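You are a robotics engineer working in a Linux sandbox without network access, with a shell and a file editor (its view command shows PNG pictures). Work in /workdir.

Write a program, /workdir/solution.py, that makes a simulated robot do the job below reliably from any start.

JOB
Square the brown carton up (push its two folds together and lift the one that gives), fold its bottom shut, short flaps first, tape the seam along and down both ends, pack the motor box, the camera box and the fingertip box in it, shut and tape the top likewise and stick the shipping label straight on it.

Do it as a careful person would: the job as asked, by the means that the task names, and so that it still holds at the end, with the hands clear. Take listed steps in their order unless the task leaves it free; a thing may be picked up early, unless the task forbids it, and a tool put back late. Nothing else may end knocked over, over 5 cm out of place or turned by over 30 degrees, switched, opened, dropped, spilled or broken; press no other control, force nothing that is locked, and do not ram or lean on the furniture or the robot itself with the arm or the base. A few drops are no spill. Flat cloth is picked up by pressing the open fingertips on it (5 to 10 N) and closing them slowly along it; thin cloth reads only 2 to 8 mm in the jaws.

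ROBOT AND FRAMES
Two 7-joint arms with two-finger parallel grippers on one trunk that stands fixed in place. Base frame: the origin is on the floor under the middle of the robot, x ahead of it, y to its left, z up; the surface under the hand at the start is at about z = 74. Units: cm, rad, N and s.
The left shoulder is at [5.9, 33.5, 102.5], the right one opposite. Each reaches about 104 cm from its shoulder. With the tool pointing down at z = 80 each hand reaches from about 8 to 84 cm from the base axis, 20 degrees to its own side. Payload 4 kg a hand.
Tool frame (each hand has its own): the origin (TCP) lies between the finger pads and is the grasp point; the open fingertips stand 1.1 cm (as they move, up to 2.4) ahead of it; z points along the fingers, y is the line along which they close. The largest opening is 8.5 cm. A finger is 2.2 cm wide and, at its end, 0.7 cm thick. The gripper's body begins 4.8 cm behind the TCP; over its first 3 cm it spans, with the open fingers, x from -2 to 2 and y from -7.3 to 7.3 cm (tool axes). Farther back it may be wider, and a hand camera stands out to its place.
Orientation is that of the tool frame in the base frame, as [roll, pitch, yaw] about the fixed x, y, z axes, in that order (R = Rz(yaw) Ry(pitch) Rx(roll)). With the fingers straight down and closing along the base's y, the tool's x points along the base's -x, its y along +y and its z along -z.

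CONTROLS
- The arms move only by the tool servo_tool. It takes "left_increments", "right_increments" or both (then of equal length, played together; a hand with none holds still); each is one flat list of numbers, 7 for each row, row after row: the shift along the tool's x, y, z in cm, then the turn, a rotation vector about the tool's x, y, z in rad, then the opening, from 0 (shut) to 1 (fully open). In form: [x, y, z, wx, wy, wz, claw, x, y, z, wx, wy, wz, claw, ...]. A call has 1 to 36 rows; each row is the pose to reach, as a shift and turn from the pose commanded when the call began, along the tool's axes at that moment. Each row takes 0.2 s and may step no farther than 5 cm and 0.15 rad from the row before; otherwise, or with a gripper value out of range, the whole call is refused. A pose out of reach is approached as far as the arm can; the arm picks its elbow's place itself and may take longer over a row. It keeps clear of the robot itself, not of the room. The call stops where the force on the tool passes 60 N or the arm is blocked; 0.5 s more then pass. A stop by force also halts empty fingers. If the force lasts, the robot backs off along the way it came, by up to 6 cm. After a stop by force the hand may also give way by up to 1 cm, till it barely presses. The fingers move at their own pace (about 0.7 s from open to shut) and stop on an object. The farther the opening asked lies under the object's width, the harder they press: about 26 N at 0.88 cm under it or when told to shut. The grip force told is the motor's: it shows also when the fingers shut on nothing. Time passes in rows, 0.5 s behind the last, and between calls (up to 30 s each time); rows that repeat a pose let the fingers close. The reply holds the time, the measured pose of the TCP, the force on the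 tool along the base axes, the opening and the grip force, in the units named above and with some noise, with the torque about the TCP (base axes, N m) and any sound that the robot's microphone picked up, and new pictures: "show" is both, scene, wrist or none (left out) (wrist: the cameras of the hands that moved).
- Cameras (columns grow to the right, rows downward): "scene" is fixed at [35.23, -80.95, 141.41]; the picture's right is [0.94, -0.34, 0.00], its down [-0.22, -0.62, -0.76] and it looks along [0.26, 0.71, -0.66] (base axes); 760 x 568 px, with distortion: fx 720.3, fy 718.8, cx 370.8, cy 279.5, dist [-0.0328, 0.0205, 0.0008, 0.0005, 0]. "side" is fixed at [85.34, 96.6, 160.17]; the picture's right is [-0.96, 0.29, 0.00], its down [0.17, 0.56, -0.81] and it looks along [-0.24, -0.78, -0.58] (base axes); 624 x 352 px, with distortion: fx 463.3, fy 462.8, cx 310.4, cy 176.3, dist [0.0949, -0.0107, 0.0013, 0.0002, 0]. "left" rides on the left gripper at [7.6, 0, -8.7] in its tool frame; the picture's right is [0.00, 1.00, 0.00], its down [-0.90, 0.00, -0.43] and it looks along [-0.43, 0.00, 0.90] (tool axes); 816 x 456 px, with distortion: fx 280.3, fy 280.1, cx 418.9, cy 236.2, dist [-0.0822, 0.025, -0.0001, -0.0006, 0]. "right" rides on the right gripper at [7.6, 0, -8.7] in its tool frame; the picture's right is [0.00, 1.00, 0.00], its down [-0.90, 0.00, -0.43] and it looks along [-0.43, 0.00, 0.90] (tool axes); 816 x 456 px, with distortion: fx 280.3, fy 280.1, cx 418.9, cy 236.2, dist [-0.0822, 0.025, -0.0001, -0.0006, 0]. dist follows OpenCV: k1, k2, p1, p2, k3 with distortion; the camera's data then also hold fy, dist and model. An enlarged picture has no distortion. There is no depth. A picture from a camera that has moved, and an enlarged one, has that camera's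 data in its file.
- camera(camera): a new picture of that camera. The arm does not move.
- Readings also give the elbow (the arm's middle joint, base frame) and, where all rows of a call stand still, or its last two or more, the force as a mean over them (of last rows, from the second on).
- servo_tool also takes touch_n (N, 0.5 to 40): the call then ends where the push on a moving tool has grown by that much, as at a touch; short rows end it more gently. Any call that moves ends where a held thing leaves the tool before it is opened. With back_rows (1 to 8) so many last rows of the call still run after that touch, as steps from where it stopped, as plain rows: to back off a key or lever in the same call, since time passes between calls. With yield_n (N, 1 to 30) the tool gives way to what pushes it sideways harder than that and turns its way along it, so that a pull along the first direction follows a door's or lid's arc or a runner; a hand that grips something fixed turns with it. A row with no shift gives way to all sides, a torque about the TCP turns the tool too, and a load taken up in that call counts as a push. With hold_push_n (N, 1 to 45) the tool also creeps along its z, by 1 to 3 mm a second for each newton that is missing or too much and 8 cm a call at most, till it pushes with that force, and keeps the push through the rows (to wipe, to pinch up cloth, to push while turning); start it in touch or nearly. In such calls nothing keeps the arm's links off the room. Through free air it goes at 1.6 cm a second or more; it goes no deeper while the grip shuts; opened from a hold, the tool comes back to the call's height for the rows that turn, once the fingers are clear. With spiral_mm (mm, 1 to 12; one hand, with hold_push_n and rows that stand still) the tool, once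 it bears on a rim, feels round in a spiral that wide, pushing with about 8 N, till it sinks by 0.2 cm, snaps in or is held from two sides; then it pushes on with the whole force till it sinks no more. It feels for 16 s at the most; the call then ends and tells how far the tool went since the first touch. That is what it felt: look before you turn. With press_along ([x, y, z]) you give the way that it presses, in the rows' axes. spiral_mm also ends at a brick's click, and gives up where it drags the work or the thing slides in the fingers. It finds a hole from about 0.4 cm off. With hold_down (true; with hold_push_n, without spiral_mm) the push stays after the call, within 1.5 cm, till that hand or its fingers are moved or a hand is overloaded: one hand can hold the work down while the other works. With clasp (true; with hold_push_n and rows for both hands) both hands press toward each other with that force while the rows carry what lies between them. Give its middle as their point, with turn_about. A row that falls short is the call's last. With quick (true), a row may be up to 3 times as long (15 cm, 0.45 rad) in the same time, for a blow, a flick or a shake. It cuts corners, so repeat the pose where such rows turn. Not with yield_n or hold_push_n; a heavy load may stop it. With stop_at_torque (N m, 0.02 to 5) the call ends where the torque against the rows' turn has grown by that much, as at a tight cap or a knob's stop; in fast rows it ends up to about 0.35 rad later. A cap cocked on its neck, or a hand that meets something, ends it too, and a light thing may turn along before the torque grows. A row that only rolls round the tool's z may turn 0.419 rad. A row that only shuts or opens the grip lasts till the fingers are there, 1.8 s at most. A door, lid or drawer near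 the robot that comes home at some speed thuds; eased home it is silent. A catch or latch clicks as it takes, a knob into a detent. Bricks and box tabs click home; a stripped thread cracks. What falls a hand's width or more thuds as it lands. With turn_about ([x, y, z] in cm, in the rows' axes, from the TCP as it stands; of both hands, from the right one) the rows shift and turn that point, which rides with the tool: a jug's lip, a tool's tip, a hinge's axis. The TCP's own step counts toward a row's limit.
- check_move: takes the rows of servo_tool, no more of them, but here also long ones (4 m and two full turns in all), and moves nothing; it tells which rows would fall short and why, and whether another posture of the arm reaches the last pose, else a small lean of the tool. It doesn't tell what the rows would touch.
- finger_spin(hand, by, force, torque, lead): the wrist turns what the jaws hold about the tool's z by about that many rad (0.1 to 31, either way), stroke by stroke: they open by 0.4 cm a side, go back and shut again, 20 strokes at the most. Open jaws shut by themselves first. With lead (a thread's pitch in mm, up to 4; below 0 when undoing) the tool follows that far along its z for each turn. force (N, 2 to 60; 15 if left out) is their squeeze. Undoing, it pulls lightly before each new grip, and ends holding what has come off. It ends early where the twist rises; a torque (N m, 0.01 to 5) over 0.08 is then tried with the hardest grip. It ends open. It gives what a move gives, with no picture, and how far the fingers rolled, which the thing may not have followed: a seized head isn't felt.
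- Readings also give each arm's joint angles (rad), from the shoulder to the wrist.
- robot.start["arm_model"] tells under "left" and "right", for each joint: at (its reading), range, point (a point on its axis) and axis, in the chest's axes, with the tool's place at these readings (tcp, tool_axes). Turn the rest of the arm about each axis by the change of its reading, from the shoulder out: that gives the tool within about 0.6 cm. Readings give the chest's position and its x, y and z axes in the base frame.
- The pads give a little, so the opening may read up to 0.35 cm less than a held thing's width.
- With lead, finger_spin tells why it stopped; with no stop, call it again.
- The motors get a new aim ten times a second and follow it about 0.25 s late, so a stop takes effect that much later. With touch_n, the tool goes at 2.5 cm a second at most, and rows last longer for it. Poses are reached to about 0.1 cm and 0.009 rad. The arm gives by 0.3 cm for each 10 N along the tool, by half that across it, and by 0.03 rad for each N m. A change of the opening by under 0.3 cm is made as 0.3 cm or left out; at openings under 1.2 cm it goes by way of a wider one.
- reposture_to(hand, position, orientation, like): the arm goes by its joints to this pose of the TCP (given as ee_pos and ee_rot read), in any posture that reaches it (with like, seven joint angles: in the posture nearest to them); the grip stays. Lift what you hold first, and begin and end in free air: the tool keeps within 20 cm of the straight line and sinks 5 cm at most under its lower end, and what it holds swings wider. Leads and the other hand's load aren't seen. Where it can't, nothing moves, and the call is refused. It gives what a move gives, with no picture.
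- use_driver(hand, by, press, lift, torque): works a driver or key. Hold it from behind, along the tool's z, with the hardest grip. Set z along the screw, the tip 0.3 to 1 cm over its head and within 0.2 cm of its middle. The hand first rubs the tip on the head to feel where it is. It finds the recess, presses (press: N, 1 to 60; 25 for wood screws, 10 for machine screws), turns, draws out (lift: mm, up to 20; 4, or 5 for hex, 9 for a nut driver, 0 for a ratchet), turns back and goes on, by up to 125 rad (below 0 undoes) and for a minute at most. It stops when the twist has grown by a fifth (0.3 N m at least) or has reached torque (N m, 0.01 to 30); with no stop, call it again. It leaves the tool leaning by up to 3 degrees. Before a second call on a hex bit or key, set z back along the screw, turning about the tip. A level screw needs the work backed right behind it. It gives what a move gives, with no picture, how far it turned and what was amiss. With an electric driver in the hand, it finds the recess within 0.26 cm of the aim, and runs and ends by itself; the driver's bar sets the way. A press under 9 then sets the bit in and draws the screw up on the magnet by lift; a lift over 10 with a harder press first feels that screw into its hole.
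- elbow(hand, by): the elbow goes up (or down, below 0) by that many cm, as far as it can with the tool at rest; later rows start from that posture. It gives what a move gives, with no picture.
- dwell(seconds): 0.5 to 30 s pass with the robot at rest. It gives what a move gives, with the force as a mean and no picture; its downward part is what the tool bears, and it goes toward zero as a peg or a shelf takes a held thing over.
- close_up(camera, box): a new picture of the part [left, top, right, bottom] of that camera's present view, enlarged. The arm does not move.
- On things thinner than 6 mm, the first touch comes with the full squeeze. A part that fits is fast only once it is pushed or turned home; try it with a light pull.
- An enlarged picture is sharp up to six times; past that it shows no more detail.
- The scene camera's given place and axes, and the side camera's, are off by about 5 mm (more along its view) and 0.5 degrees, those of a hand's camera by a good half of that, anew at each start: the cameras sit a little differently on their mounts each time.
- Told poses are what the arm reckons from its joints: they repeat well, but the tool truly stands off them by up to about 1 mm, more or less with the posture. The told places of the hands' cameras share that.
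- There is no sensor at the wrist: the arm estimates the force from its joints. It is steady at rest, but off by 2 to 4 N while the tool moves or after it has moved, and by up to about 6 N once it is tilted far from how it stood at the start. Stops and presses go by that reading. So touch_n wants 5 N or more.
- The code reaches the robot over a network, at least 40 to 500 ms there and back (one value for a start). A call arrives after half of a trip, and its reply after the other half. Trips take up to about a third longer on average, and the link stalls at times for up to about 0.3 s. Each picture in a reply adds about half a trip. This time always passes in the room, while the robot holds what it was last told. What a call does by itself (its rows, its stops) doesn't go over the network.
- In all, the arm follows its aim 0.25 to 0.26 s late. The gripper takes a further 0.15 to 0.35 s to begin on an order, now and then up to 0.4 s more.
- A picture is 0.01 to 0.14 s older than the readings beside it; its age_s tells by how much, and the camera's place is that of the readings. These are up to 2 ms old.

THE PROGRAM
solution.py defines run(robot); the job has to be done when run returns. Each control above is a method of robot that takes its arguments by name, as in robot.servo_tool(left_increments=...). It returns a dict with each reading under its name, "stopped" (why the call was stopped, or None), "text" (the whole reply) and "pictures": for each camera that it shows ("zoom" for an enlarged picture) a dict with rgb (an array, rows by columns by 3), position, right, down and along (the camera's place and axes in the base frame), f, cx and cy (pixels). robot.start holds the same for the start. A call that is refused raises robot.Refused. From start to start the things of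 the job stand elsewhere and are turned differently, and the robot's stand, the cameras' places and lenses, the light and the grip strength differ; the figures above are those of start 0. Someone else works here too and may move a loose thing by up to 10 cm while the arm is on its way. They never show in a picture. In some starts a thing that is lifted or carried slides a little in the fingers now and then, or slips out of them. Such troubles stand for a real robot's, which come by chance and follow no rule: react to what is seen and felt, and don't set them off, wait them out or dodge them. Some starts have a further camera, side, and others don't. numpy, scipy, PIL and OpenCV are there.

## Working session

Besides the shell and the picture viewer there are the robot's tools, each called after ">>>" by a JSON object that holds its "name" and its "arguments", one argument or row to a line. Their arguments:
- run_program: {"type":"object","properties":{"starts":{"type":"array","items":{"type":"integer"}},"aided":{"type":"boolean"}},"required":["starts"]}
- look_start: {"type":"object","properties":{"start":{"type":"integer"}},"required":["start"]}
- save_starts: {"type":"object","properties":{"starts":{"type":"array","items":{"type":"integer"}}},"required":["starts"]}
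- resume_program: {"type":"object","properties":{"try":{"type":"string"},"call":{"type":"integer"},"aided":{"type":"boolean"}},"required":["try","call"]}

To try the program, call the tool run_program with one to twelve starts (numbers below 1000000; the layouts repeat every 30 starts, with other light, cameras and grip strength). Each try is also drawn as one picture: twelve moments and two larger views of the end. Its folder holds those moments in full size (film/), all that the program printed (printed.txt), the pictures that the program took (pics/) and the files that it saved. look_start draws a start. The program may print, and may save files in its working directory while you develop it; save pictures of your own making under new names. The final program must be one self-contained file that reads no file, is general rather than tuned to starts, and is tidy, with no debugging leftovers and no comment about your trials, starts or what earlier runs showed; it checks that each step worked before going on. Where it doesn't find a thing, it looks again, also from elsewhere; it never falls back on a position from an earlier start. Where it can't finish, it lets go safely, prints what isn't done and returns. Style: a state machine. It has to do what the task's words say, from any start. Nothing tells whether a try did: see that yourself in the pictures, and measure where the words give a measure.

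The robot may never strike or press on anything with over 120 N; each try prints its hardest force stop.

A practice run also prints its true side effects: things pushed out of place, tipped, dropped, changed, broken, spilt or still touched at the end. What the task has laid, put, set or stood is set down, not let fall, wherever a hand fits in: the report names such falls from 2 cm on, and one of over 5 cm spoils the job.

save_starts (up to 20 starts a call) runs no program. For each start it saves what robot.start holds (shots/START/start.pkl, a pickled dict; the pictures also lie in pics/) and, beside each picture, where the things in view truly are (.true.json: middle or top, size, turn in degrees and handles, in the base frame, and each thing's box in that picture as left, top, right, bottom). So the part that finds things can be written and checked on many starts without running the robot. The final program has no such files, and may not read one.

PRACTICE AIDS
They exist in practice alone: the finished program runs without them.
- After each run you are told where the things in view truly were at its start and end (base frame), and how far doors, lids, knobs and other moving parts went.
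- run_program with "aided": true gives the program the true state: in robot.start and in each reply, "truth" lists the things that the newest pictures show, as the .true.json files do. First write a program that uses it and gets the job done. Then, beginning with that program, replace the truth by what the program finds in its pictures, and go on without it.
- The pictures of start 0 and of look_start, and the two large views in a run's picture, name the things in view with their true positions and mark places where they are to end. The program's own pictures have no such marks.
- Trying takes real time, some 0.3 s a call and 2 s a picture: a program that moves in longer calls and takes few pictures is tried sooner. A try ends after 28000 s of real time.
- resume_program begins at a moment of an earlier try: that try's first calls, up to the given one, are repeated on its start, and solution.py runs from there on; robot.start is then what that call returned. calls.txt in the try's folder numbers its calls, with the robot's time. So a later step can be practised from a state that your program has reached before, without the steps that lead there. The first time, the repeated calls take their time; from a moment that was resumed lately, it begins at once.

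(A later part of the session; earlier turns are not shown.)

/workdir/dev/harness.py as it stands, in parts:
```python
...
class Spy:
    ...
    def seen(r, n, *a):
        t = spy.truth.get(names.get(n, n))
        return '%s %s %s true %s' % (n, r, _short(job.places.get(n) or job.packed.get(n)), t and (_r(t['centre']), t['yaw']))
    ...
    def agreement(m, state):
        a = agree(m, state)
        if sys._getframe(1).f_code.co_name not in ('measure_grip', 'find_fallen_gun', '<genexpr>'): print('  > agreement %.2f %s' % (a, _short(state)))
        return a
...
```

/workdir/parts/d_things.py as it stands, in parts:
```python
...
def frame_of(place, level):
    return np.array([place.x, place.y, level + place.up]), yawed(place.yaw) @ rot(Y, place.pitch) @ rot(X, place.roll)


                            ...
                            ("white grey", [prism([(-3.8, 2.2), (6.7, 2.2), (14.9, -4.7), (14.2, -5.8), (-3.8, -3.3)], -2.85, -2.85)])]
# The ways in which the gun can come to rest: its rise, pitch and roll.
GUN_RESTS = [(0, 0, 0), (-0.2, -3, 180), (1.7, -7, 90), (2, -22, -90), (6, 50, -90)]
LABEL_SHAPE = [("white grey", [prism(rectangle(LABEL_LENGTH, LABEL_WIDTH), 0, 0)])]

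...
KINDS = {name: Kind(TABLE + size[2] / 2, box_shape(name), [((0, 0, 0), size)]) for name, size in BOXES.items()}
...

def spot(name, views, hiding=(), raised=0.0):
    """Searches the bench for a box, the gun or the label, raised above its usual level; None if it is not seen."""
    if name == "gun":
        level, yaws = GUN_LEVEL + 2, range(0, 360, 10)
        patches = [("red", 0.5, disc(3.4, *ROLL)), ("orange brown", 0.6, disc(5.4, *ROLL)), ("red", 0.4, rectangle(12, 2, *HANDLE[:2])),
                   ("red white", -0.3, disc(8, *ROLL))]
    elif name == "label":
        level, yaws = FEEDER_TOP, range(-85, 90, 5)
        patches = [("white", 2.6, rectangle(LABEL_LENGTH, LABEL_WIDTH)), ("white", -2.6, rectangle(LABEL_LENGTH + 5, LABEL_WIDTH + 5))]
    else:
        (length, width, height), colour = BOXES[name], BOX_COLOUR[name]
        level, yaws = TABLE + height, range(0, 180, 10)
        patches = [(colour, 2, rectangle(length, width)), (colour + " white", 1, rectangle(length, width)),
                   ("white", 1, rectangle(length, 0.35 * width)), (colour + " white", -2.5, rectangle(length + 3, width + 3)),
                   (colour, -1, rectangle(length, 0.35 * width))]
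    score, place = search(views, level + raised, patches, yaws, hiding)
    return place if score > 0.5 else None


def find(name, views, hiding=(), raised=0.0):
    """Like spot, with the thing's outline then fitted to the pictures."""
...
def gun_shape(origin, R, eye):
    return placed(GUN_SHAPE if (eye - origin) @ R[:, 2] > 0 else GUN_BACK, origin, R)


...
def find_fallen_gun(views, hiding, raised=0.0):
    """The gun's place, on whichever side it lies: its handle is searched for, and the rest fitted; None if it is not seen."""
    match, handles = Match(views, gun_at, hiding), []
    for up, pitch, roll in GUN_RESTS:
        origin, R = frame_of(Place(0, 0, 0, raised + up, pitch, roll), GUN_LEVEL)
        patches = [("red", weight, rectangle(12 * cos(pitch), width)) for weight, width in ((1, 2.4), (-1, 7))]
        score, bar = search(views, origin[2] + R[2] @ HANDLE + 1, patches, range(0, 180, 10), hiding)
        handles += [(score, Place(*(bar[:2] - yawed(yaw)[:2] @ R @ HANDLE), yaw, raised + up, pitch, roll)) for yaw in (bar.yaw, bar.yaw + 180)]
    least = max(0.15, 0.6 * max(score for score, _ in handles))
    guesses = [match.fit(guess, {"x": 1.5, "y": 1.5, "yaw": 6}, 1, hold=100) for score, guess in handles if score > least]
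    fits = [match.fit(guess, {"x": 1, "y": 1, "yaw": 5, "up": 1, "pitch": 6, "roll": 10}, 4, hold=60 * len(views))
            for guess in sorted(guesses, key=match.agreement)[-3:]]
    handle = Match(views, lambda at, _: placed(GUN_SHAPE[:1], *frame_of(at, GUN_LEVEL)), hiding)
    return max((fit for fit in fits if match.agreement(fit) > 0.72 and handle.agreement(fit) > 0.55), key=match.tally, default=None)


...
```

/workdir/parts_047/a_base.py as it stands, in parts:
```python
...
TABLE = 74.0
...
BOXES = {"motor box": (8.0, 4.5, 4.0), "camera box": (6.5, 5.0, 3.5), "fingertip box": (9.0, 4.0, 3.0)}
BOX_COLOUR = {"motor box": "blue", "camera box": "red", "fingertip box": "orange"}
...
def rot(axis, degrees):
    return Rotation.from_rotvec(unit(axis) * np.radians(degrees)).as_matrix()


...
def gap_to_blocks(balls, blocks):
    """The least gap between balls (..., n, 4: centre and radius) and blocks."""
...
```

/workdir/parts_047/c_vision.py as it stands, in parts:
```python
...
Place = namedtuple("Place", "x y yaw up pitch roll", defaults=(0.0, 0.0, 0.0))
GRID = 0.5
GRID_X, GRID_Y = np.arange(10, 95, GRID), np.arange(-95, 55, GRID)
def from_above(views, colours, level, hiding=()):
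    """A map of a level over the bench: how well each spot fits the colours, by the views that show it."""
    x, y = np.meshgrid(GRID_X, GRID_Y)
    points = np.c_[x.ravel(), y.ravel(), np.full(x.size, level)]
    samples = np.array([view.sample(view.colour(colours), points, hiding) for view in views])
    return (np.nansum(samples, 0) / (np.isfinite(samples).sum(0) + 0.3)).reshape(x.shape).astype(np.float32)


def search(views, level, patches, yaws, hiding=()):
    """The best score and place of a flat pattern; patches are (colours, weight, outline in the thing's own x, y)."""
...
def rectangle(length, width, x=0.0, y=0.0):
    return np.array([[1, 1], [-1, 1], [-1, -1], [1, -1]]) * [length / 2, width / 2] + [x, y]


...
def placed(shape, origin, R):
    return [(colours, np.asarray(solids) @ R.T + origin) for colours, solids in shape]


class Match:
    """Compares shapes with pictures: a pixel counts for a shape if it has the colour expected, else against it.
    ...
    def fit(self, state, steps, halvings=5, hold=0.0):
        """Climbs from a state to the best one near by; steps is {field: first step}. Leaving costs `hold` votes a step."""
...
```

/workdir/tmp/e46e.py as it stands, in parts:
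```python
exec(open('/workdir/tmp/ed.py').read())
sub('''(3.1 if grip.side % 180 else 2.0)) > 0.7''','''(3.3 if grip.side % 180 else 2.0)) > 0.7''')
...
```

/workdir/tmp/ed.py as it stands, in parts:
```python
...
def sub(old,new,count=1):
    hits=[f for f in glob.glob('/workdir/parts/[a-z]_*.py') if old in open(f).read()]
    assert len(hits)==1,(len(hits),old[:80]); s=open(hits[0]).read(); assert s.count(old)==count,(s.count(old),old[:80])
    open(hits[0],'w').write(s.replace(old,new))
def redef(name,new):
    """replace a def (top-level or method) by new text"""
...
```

View /workdir/tmp/v.png

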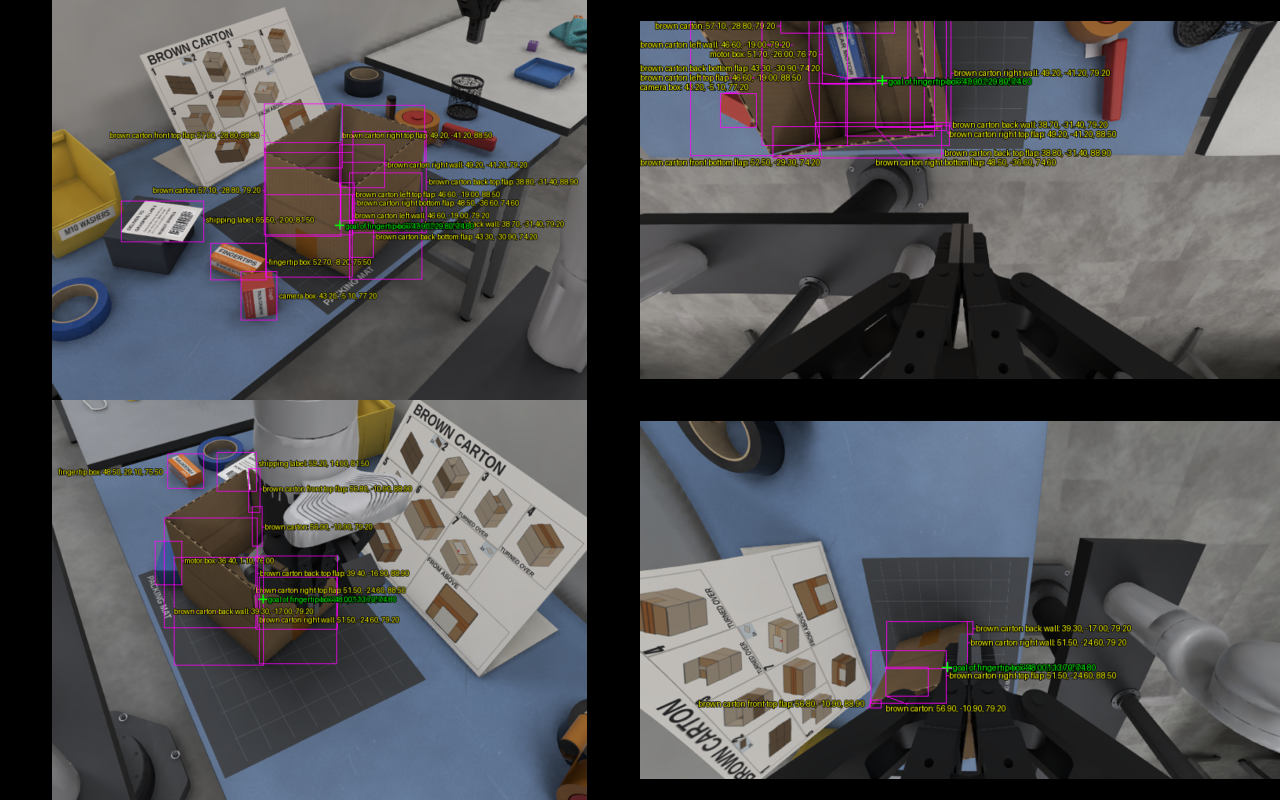

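```bash
cd /workdir; cat parts/c_vision.py; sed -n 1,60p parts/a_base.py
```

```text
# ------------------------------------------------------------------------------------------------ vision

TABLE_COLOUR = np.array([103.5, 123.0, 150.0])


def ramp(value, low, high):
    return np.clip((value - low) / (high - low), 0, 1)


class View:
    """An undistorted picture of a hand camera, with per-pixel evidence for the colours of the job's things."""

    def __init__(self, picture, robot_balls):
        self.K = np.array([[picture["f"], 0, picture["cx"]], [0, picture.get("fy", picture["f"]), picture["cy"]], [0, 0, 1]])
        self.rgb = cv2.undistort(np.ascontiguousarray(picture["rgb"]), self.K, np.array(picture.get("dist", np.zeros(5)), float))
        self.told = np.array(picture["position"], float), np.stack([picture[k] for k in ("right", "down", "along")], 1)
        self.robot_balls = robot_balls
        self.calibrate(np.zeros(6), np.ones(3))

    def place(self, mount):
        """Takes the camera's offset on its mount: a shift and a turn, in its own axes."""
        position, axes = self.told
        self.position, self.axes = position + axes @ mount[:3], axes @ Rotation.from_rotvec(mount[3:]).as_matrix()

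    def calibrate(self, mount, gain):
        self.place(mount)
        self.gain, self.maps = gain, {}

    def project(self, points):
        local = (points - self.position) @ self.axes
        return local[:, :2] / np.maximum(local[:, 2:], 1.5) * self.K[[0, 1], [0, 1]] + self.K[:2, 2]

    def rays(self, pixels):
        flat = (np.asarray(pixels, float) - self.K[:2, 2]) / self.K[[0, 1], [0, 1]]
        rays = np.c_[flat, np.ones(len(flat))] @ self.axes.T
        return rays / np.linalg.norm(rays, axis=1, keepdims=True)

    def on_level(self, pixels, level):
        rays = self.rays(pixels)
        return self.position + rays * (level - self.position[2]) / np.minimum(rays[:, 2:], -1e-3)

    def free(self):
        """1 where no part of the robot is in the way."""
        if "free" not in self.maps:
            free = np.ones(self.rgb.shape[:2], np.uint8)
            for ball in self.robot_balls:
                ray = ball[:3] - self.position
                if ray @ self.axes[:, 2] > ball[3] + 1:
                    rim = aimed(ray, np.array([0.6, 0.48, 0.64]))[:, :2] @ np.array([cos(np.arange(0, 360, 30)), sin(np.arange(0, 360, 30))])
                    outline = self.project(ball[:3] + rim.T * (ball[3] * 1.15 + 0.25))
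                    cv2.fillConvexPoly(free, np.clip(outline, -3000, 3000).astype(np.int32), 0)
            self.maps["free"] = free
        return self.maps["free"]

    def colour(self, names):
        """How well each pixel fits one of some named colours, from 0 to 1; grey never counts more than half."""
        if "white" not in self.maps:
            r, g, b = cv2.split(cv2.GaussianBlur(self.rgb.astype(np.float32), (0, 0), 0.7) * self.gain.astype(np.float32) + 5)
            rg, gb = np.log(r / g), np.log(g / b)
            warm = ramp(rg + gb, 0.18, 0.34) * ramp(rg, 0.06, 0.13)
            red = ramp(r - g, 22, 42) * ramp(rg - 2 * gb, -0.08, 0.05)
            orange = np.maximum(ramp(r - b, 85, 105) * ramp(rg, 0.18, 0.25), ramp(rg, 0.33, 0.4)) * ramp(gb, 0.12, 0.22) * (1 - red)
            blue = np.maximum(ramp(b - g, 34, 44), ramp(gb, -0.27, -0.34) * ramp(b - g, 18, 26))
            self.maps.update(
                red=red, orange=orange, brown=warm * (1 - red) * (1 - orange) * ramp(gb, 0.9, 0.7), blue=blue,
                white=ramp(np.minimum(np.minimum(r, g), b), 125, 160) * ramp(np.abs(rg + gb), 0.24, 0.14),
                table=ramp(rg + gb, -0.16, -0.26) * (1 - blue), grey=0.5 * ramp(np.abs(rg + gb), 0.2, 0.12), dark=ramp(np.maximum(r, g), 100, 65),
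                warmth=rg + gb, light=np.log(g))
        if names not in self.maps:
            self.maps[names] = np.minimum(sum(self.maps[name] for name in names.split()), 1)
        return self.maps[names]

    def sample(self, image, points, hiding=()):
        """The values of a map at points in space; NaN where they are out of sight."""
        pixels = self.project(points).astype(np.float32)
        pixels[(points - self.position) @ self.axes[:, 2] < 2] = -9
        padded = np.pad(pixels, ((0, -len(pixels) % 256), (0, 0))).reshape(-1, 256, 2)
        masked = np.where(self.unhidden(hiding), image, np.nan).astype(np.float32)
        return cv2.remap(masked, padded, None, cv2.INTER_LINEAR, borderValue=np.nan).ravel()[:len(points)]

    def painted(self, parts, window):
        """An image of a window (left, top, right, bottom) with each part's number, from 1 on, where it shows."""
        image = np.zeros((window[3] - window[1], window[2] - window[0]), np.uint8)
        for number, outlines in enumerate(parts, 1):
            for outline in outlines:
                cv2.fillConvexPoly(image, cv2.convexHull((np.clip(outline - window[:2], -3000, 3000) * 16).astype(np.int32)), number, shift=4)
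        return image

    def outlines(self, solids):
        """The pixels of the corners of those convex solids (n, corners, 3) that lie ahead."""
        ahead = ((solids - self.position) @ self.axes[:, 2]).max(1) > 2
        return self.project(solids.reshape(-1, 3)).reshape(len(solids), -1, 2)[ahead]

    def unhidden(self, blocks):
        """1 where neither the robot nor one of the blocks is in the picture."""
        if not blocks:
            return self.free()
        solids = np.array([corners(solid) for solid in blocks])
        return self.free() * (self.painted([self.outlines(solids)], np.array([0, 0, *self.rgb.shape[1::-1]])) == 0)


def colour_gain(views):
    """The gains that give the bench, the bluest large surface, its usual colour in a camera's pictures."""
    pixels = np.vstack([cv2.blur(view.rgb, (5, 5))[::4, ::4].reshape(-1, 3) for view in views]) + 1.0
    pixels = pixels[pixels.max(1) > 45]
    blueness = np.log(pixels[:, 2] / pixels[:, 0])
    return TABLE_COLOUR / np.median(pixels[np.abs(blueness - np.percentile(blueness, 90)) < 0.08], 0)


def find_mounts(views):
    """Each hand camera's offset on its mount, from features seen in several pictures; views is {hand: views}."""
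    detector, matcher = cv2.SIFT_create(contrastThreshold=0.015, enable_precise_upscale=True), cv2.BFMatcher()
    seen = [(HANDS.index(hand), view, *detector.detectAndCompute(cv2.cvtColor(view.rgb, cv2.COLOR_RGB2GRAY), view.free()))
            for hand in HANDS for view in views[hand]]
    pairs = []
    for first, second in combinations([item for item in seen if len(item[2]) > 1], 2):
        matches = [best for best, rival in matcher.knnMatch(first[3], second[3], 2) if best.distance < 0.8 * rival.distance]
        if matches and np.linalg.norm(first[1].position - second[1].position) > 5:
            pairs.append([(first[0], first[1], np.array([first[2][match.queryIdx].pt for match in matches])),
                          (second[0], second[1], np.array([second[2][match.trainIdx].pt for match in matches]))])

    def crossings(mounts, pair):
        for camera, view, _ in pair:
            view.place(mounts[6 * camera:6 * camera + 6])
        (a, along_a), (b, along_b) = ((view.position, view.rays(pixels)) for _, view, pixels in pair)
        normal = np.cross(along_a, along_b)
        size = np.maximum(np.linalg.norm(normal, axis=1), 1e-6)
        depth = np.einsum("ij,ij->i", np.cross(b - a, along_b), normal) / size ** 2
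        return normal @ (b - a) / size, a + along_a * depth[:, None]

    def misses(mounts):
        prior = mounts / np.tile([0.3] * 3 + [0.005] * 3, 2)
        return np.concatenate([crossings(mounts, pair)[0] / 0.15 for pair in pairs] + [prior] * 2)

    mounts = np.zeros(12)
    for tolerance in (1.5, 0.45):
        for pair in pairs:
            miss, point = crossings(mounts, pair)
            good = (np.abs(miss) < tolerance) & (point[:, 2] > TABLE - 2) & (point[:, 2] < TABLE + 28) & (np.abs(point[:, 0] - 50) < 45)
            pair[:] = [(camera, view, pixels[good]) for camera, view, pixels in pair]
        mounts = least_squares(misses, mounts, loss="soft_l1", x_scale=np.tile([1] * 3 + [0.02] * 3, 2)).x
    return {hand: mounts[6 * camera:6 * camera + 6] for camera, hand in enumerate(HANDS)}


# A shape is a list of parts, painted in their order: (colours, convex solids as an array of corners).
Place = namedtuple("Place", "x y yaw up pitch roll", defaults=(0.0, 0.0, 0.0))
GRID = 0.5
GRID_X, GRID_Y = np.arange(10, 95, GRID), np.arange(-95, 55, GRID)


def from_above(views, colours, level, hiding=()):
    """A map of a level over the bench: how well each spot fits the colours, by the views that show it."""
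    x, y = np.meshgrid(GRID_X, GRID_Y)
    points = np.c_[x.ravel(), y.ravel(), np.full(x.size, level)]
    samples = np.array([view.sample(view.colour(colours), points, hiding) for view in views])
    return (np.nansum(samples, 0) / (np.isfinite(samples).sum(0) + 0.3)).reshape(x.shape).astype(np.float32)


def search(views, level, patches, yaws, hiding=()):
    """The best score and place of a flat pattern; patches are (colours, weight, outline in the thing's own x, y)."""
    maps = {colours: from_above(views, colours, level, hiding) for colours in {patch[0] for patch in patches}}
    half = int(max(np.linalg.norm(outline, axis=1).max() for _, _, outline in patches) / GRID) + 1
    best = None
    for yaw in yaws:
        score = 0
        for colours, weight, outline in patches:
            kernel = np.zeros((2 * half + 1,) * 2, np.float32)
            cv2.fillConvexPoly(kernel, ((outline @ yawed(yaw)[:2, :2].T / GRID + half) * 16).astype(np.int32), 1, shift=4)
            score = score + weight * cv2.filter2D(maps[colours], -1, kernel / kernel.sum(), borderType=cv2.BORDER_CONSTANT)
        row, column = np.unravel_index(score.argmax(), score.shape)
        if best is None or score[row, column] > best[0]:
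            best = score[row, column], Place(GRID_X[column], GRID_Y[row], float(yaw))
    return best


def rectangle(length, width, x=0.0, y=0.0):
    return np.array([[1, 1], [-1, 1], [-1, -1], [1, -1]]) * [length / 2, width / 2] + [x, y]


def disc(radius, x=0.0, y=0.0):
    angles = np.arange(0, 360, 20)
    return np.c_[x + radius * cos(angles), y + radius * sin(angles)]


def prism(outline, low, high):
    return np.vstack([np.c_[outline, np.full(len(outline), level)] for level in (low, high)])


def placed(shape, origin, R):
    return [(colours, np.asarray(solids) @ R.T + origin) for colours, solids in shape]


class Match:
    """Compares shapes with pictures: a pixel counts for a shape if it has the colour expected, else against it.

    shape_of gives the shape for a state as it shows to an eye at some place.
    """

    def __init__(self, views, shape_of, hiding=()):
        self.views, self.shape_of = views, shape_of
        self.masks, self.weights = [view.unhidden(hiding) for view in views], {}

    def tally(self, state):
        """The sum of the pixels' votes, and the number of pixels that voted."""
        votes, voters = 0.0, 0.0
        for k, view in enumerate(self.views):
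            shape = self.shape_of(state, view.position)
            parts = [view.outlines(solids) for _, solids in shape]
            pixels = np.vstack([part.reshape(-1, 2) for part in parts] + [np.zeros((0, 2))])
            if not len(pixels):
                continue
            size = view.rgb.shape[1::-1]
            window = np.r_[np.clip(pixels.min(0) - 1, 0, size), np.clip(pixels.max(0) + 2, 0, size)].astype(int)
            if window[2] > window[0] and window[3] > window[1]:
                image, crop = view.painted(parts, window), np.s_[window[1]:window[3], window[0]:window[2]]
                for number, (colours, _) in enumerate(shape, 1):
                    if (k, colours) not in self.weights:
                        self.weights[k, colours] = ((2 * view.colour(colours) - 1) * self.masks[k]).astype(np.float32)
                    inside = (image == number).view(np.uint8)
                    votes += cv2.mean(self.weights[k, colours][crop], inside)[0] * cv2.countNonZero(inside)
                    voters += cv2.countNonZero(inside & self.masks[k][crop])
        return votes, voters

    def agreement(self, state):
        """The share of the shape's visible pixels that have the colours expected; 0 if hardly any are visible."""
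        votes, voters = self.tally(state)
        return 0.5 + 0.5 * votes / voters if voters > 150 else 0.0

    def fit(self, state, steps, halvings=5, hold=0.0):
        """Climbs from a state to the best one near by; steps is {field: first step}. Leaving costs `hold` votes a step."""
        fields, first = list(steps), np.array(list(steps.values()), float)
        origin = np.array([getattr(state, field) for field in fields], float)

        def moved(by):
            return state._replace(**dict(zip(fields, origin + by * first)))

        def worth(by):
            return self.tally(moved(by))[0] - hold * np.abs(by).sum()

        at = np.zeros(len(fields))
        best = worth(at)
        for size in 0.5 ** np.arange(halvings + 1):
            for _ in range(8):
                before = at
                for step in np.eye(len(fields)) * size:
                    for sign in (1, -1):
                        value = worth(at + sign * step)
                        if value > best:
                            at, best = at + sign * step, value
                            break
                if at is before:
                    break
                value = worth(2 * at - before)
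                if value > best:
                    at, best = 2 * at - before, value
        return moved(at)
"""Erects a flat carton, tapes its bottom, packs three boxes, tapes its top and labels it.

Lengths are in cm, angles in degrees unless they are joint angles, forces in N. The carton's own axes
are u (along the seam, to the robot's left) and v (across the seam, away from the robot).
"""
from collections import Counter, namedtuple
from functools import partial
from itertools import combinations, product

import cv2
import numpy as np
from scipy.optimize import least_squares
from scipy.spatial.transform import Rotation

X, Y, Z = np.eye(3)
HANDS = ("left", "right")
SIDE = {"left": 1, "right": -1}
OTHER = {"left": "right", "right": "left"}
TABLE = 74.0
STROKE = 8.5

# The carton: half sizes to the creases, and the length of a flap.
HALF_U, HALF_V, HALF_WALL, FLAP, BOARD = 11.2, 9.25, 5.05, 9.2, 0.4
SHORT_HINGE, SHUT_TOP, LONG_HALF, SHORT_HALF, FLAT = 4.6, 5.25, 10.3, 8.6, 3.0
BOXES = {"motor box": (8.0, 4.5, 4.0), "camera box": (6.5, 5.0, 3.5), "fingertip box": (9.0, 4.0, 3.0)}
BOX_COLOUR = {"motor box": "blue", "camera box": "red", "fingertip box": "orange"}
LABEL_LENGTH, LABEL_WIDTH, FEEDER_TOP = 11.4, 9.1, 81.5
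# The tape gun's own axes: x from the handle to the roller, y towards the roll, z up as it lies.
GUN_LEVEL = 76.9
ROLL, ROLLER, HANDLE = (3.65, 1.0), np.array([14.15, -5.05, 0.0]), np.array([-8.8, -1.75, 0.0])


class Trouble(Exception):
    """A step did not work out."""


# ---------------------------------------------------------------------------------------------- geometry

Pose = namedtuple("Pose", "p R opening")
Block = namedtuple("Block", "centre R half")


def sin(degrees):
    return np.sin(np.radians(degrees))


def cos(degrees):
    return np.cos(np.radians(degrees))


def unit(vector):
    return np.asarray(vector, float) / np.linalg.norm(vector)


def rot(axis, degrees):
    return Rotation.from_rotvec(unit(axis) * np.radians(degrees)).as_matrix()


def yawed(degrees):
    c, s = cos(degrees), sin(degrees)
```

```bash
cd /workdir; grep -n "left the tool" runs/04[0-5]_start*/log.txt | grep -v "carry:\|tape:3[0-9]\|tape:4[0-9]\|tape:5[0-9]\|lay_label\|fold_top\|back_off\|tape:2[6-9]" | cut -c1-190; for x in "23" "24"; do n=$(grep -n "left the tool" runs/045_start$x/log.txt | grep -v "carry:\|tape:3[0-9]\|tape:4[0-9]\|tape:5[0-9]\|lay_label\|fold_top\|back_off\|tape:2[6-9]" | head -1 | cut -d: -f1); sed -n "$((n-9)),$((n+1))p" runs/045_start$x/log.txt | cut -c1-150; done
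```

```text
runs/040_start5/log.txt:233:  #156 415s tape:17 S l[49.3, -16.4, 98.5] F[-1.0, 3.0, -5.0] w8.53 STOP stopped in row 3 (left hand): the held thing left the tool; the commanded pose is now the
runs/041_start17/log.txt:276:  #187 508s tape:16 S l[46.1, -12.7, 98.7] F[1.0, -1.0, -2.0] w8.48 STOP stopped in row 3 (left hand): the held thing left the tool; the commanded pose is now th
runs/044_start3/log.txt:398:turn: stopped in row 3 (left hand): the held thing left the tool; the commanded pose is now the measured one
runs/045_start23/log.txt:204:  #134 337s fetch_gun:16 S r[55.6, -67.3, 99.5] F[-0.0, -1.0, 2.0] w0.00 heard: thud STOP stopped in row 8 (right hand): the held thing left the tool; the comman
runs/045_start24/log.txt:951:  #502 1172s return_gun:6 repo r[44.6, -67.2, 95.0] F[1.0, -0.0, 1.0] w0.00 heard: thud STOP stopped (right hand): the held thing left the tool; the commanded po
runs/045_start24/log.txt:952:return_gun: stopped (right hand): the held thing left the tool; the commanded pose is now the measured one
runs/045_start4/log.txt:519:  #298 725s pick:12 S r[34.6, 16.7, 90.7] F[-0.0, 1.0, -1.0] w2.16 STOP stopped in row 5 (right hand): the held thing left the tool; the commanded pose is now the
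  > plan right #0 cost 0.1
  #128 328s fetch_gun:6 repo r[55.6, -67.2, 94.4] F[-3.0, -1.0, 1.0] w4.25 
  #129 329s fetch_gun:6 S r[55.7, -67.2, 94.3] F[-0.0, -1.0, 1.0] w5.95 
  #130 330s fetch_gun:7 S r[55.8, -67.2, 82.4] F[-1.0, -2.0, 2.0] w5.95 
  #131 pic40 right
  > agreement 0.96 Place(61.0 -64.6 9.6)
  > see gun True Place(61.0 -64.6 9.6) true ([60.9, -64.6, 76.9], 10.0)
  #132 333s fetch_gun:10 S r[55.7, -67.3, 77.4] F[-1.0, -1.0, 1.0] w5.95 
  #133 335s fetch_gun:11 S r[55.7, -67.3, 77.4] F[-1.0, -0.0, 2.0] w2.21 
  #134 337s fetch_gun:16 S r[55.6, -67.3, 99.5] F[-0.0, -1.0, 2.0] w0.00 heard: thud STOP stopped in row 8 (right hand): the held thing left the tool;
== tape  call 134  t 337  cpu 53
  > agreement 0.42 Grip(-5.7 0.9 69.8)
  > agreement 0.35 Grip(-5.7 0.9 74.8)
  > agreement 0.32 Grip(-5.7 0.9 79.8)
  > agreement 0.26 Grip(-5.7 0.9 84.8)
  > agreement 0.21 Grip(-5.7 0.9 89.8)
  > measure_grip True Grip(-6.5 1.1 44.8)
  > plan right #0 cost 0.4
  #500 1165s return_gun:6 repo r[41.0, -3.2, 105.0] F[-0.0, -0.0, -4.0] w2.21 
  #501 1168s return_gun:6 repo r[37.6, -16.1, 94.4] F[0.0, -0.0, -3.0] w2.21 
  #502 1172s return_gun:6 repo r[44.6, -67.2, 95.0] F[1.0, -0.0, 1.0] w0.00 heard: thud STOP stopped (right hand): the held thing left the tool; the c
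return_gun: stopped (right hand): the held thing left the tool; the commanded pose is now the measured one
```

```bash
cd /workdir; cat tmp/ed.py; cat > tmp/e1.py <<'E'
exec(open('/workdir/tmp/ed.py').read())
# vision
sub('''def search(views, level, patches, yaws, hiding=()):
    """The best score and place of a flat pattern; patches are (colours, weight, outline in the thing's own x, y)."""
    maps = {colours: from_above(views, colours, level, hiding) for colours in {patch[0] for patch in patches}}
    half = int(max(np.linalg.norm(outline, axis=1).max() for _, _, outline in patches) / GRID) + 1
    best = None
    for yaw in yaws:
        score = 0
''','''def search(views, level, patches, yaws, hiding=(), barred=()):
    """The best score and place of a flat pattern, well outside the barred blocks; patches are (colours, weight, outline)."""
    maps = {colours: from_above(views, colours, level, hiding) for colours in {patch[0] for patch in patches}}
    half = int(max(np.linalg.norm(outline, axis=1).max() for _, _, outline in patches) / GRID) + 1
    spots = np.stack(np.broadcast_arrays(GRID_X, GRID_Y[:, None], level, 2.5), -1)
    best, outside = None, gap_to_blocks(spots[:, :, None], barred) > 0 if barred else True
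    for yaw in yaws:
        score = np.where(outside, 0, -np.inf)
''')
sub('''def spot(name, views, hiding=(), raised=0.0):''','''def spot(name, views, hiding=(), raised=0.0, barred=()):''')
sub('''    score, place = search(views, level + raised, patches, yaws, hiding)
    return place if score > 0.5 else None''','''    score, place = search(views, level + raised, patches, yaws, hiding, barred)
    return place._replace(up=raised) if score > 0.5 else None''')
redef('find','''def find(name, views, hiding, barred):
    """Like spot, with the thing's outline then fitted to the pictures."""
    place = spot(name, views, hiding, barred=barred)
    if place is None:
        return None
    match = Match(views, partial(shape_at, name), hiding)
    place = match.fit(place, {"x": 0.8, "y": 0.8, "yaw": 6}, 4)
    return place if match.agreement(place) > 0.58 else None
''')
redef('gun_at','''def shape_at(name, place, eye):
    origin, R = frame_of(place, KINDS[name].level)
    return gun_shape(origin, R, eye) if name == "gun" else placed(KINDS[name].shape, origin, R)


def size_of(name, place):
    """A box's length, width and height as it rests."""
    return np.abs(rot(Y, place.pitch) @ rot(X, place.roll)) @ BOXES[name]


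def find_fallen_box(name, views, hiding, raised=0.0, barred=()):
    """A box's place, on whichever side it rests; None if it is not seen."""
    colour, match, fits = BOX_COLOUR[name], Match(views, partial(shape_at, name), hiding), []
    for pitch, roll in BOX_RESTS:
        length, width, height = size_of(name, Place(0, 0, 0, 0, pitch, roll))
        patches = [(colour, 1, rectangle(length, width)), (colour + " white", 0.5, rectangle(length, width)),
                   (colour + " white", -1, rectangle(length + 7, width + 7))]
        score, place = search(views, TABLE + raised + height, patches, range(0, 180, 10), hiding, barred)
        if score > 0.45:
            place = place._replace(up=raised + (height - BOXES[name][2]) / 2, pitch=pitch, roll=roll)
            fits.append(match.fit(place, {"x": 1, "y": 1, "yaw": 15}, 5))
    return max((fit for fit in fits if match.agreement(fit) > 0.7), key=match.tally, default=None)
''')
sub('''    match, handles = Match(views, gun_at, hiding), []''','''    match, handles = Match(views, partial(shape_at, "gun"), hiding), []''')
sub('''# The ways in which the gun can come to rest: its rise, pitch and roll.
GUN_RESTS = [(0, 0, 0), (-0.2, -3, 180), (1.7, -7, 90), (2, -22, -90), (6, 50, -90)]
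''','''# The ways in which things can come to rest: the gun's rise, pitch and roll, and a box's pitch and roll.
GUN_RESTS = [(0, 0, 0), (-0.2, -3, 180), (1.7, -7, 90), (2, -22, -90), (6, 50, -90)]
BOX_RESTS = [(0, 0), (0, 90), (90, 90)]
''')
E
python3 tmp/e1.py; sed -n 60,144p parts/a_base.py | grep -n "def gap_to_blocks" -A16; grep -n "true (\|pic[0-9]" runs/047_start6/log.txt | sed -n '/^46[7-9]\|^4[7-9][0-9]\|^5[0-9][0-9]/p' | grep -o "pic[0-9]* [a-z]*" | tr '\n' ' '; for s in 6 12 15 19 20 25; do echo; echo "== $s"; awk '/box has slipped/{f=1;print} f&&/ pic[0-9]/{printf "%s ", $2} f&&/see .* box|lies_inside/{print} /== stow/{f=0}' runs/047_start$s/log.txt | cut -c1-170 | head -14; done
```

```text
import glob
def sub(old,new,count=1):
    hits=[f for f in glob.glob('/workdir/parts/[a-z]_*.py') if old in open(f).read()]
    assert len(hits)==1,(len(hits),old[:80]); s=open(hits[0]).read(); assert s.count(old)==count,(s.count(old),old[:80])
    open(hits[0],'w').write(s.replace(old,new))
def redef(name,new):
    """replace a def (top-level or method) by new text"""
    import re
    for f in glob.glob('/workdir/parts/[a-z]_*.py'):
        L=open(f).read().split('\n'); idx=[i for i,l in enumerate(L) if re.match(r'( {4})?def %s\('%name,l) and (l.startswith(' ')==new.startswith(' ') or not new)]
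        if not idx: continue
        assert len(idx)==1,(name,idx); i=idx[0]; ind=len(L[i])-len(L[i].lstrip()); j=i+1
        while j<len(L) and (not L[j].strip() or len(L[j])-len(L[j].lstrip())>ind): j+=1
        if new:
            while not L[j-1].strip(): j-=1
        L[i:j]=new.rstrip('\n').split('\n') if new else []; open(f,'w').write('\n'.join(L)); return
    raise KeyError(name)
70:def gap_to_blocks(balls, blocks):
71-    """The least gap between balls (..., n, 4: centre and radius) and blocks."""
72-    gap = np.full(balls.shape[:-2], 99.0)
73-    for solid in blocks:
74-        out = np.abs((balls[..., :3] - solid.centre) @ solid.R) - solid.half
75-        distance = np.linalg.norm(np.maximum(out, 0), axis=-1) + np.minimum(out.max(-1), 0)
76-        gap = np.minimum(gap, (distance - balls[..., 3]).min(-1))
77-    return gap
78-
79-
80-def gap_to_balls(balls, others):
81-    a, b = balls[..., :3], others[..., :3]
82-    squares = (a ** 2).sum(-1)[..., :, None] + (b ** 2).sum(-1)[..., None, :] - 2 * a @ np.swapaxes(b, -1, -2)
83-    return ((np.sqrt(np.maximum(squares, 0)) - others[..., None, :, 3]).min(-1) - balls[..., 3]).min(-1)
84-
85-
pic76 left pic77 right pic78 left pic79 left pic80 left pic81 left pic82 right pic83 right pic84 right pic85 left pic86 right pic87 left pic88 left pic89 left pic90 left pic91 left pic92 right pic93 left pic94 left 
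== 6
The camera box has slipped from the jaws.

== 12

== 15
The fingertip box has slipped from the jaws.

== 19
The camera box has slipped from the jaws.
The camera box has slipped from the jaws.

== 20
The motor box has slipped from the jaws.
The motor box has slipped from the jaws.
pic77 pic78 pic79   > lies_inside motor box False Place(38.7 -2.2 15.5) true ([38.9, -2.7, 76.0], 21.0)
pic80   > see motor box True Place(39.0 -3.1 21.5) true ([38.9, -2.7, 76.0], 21.0)
pic81   > see motor box True Place(39.1 -3.2 23.8) true ([38.9, -2.7, 76.0], 21.0)
pic82 pic83 pic84   > see motor box True Place(40.1 3.9 20.0) true ([40.0, 4.0, 76.0], 21.0)
pic85   > see motor box True Place(40.1 4.0 20.8) true ([40.0, 4.0, 76.0], 21.0)

== 25
The motor box has slipped from the jaws.
```

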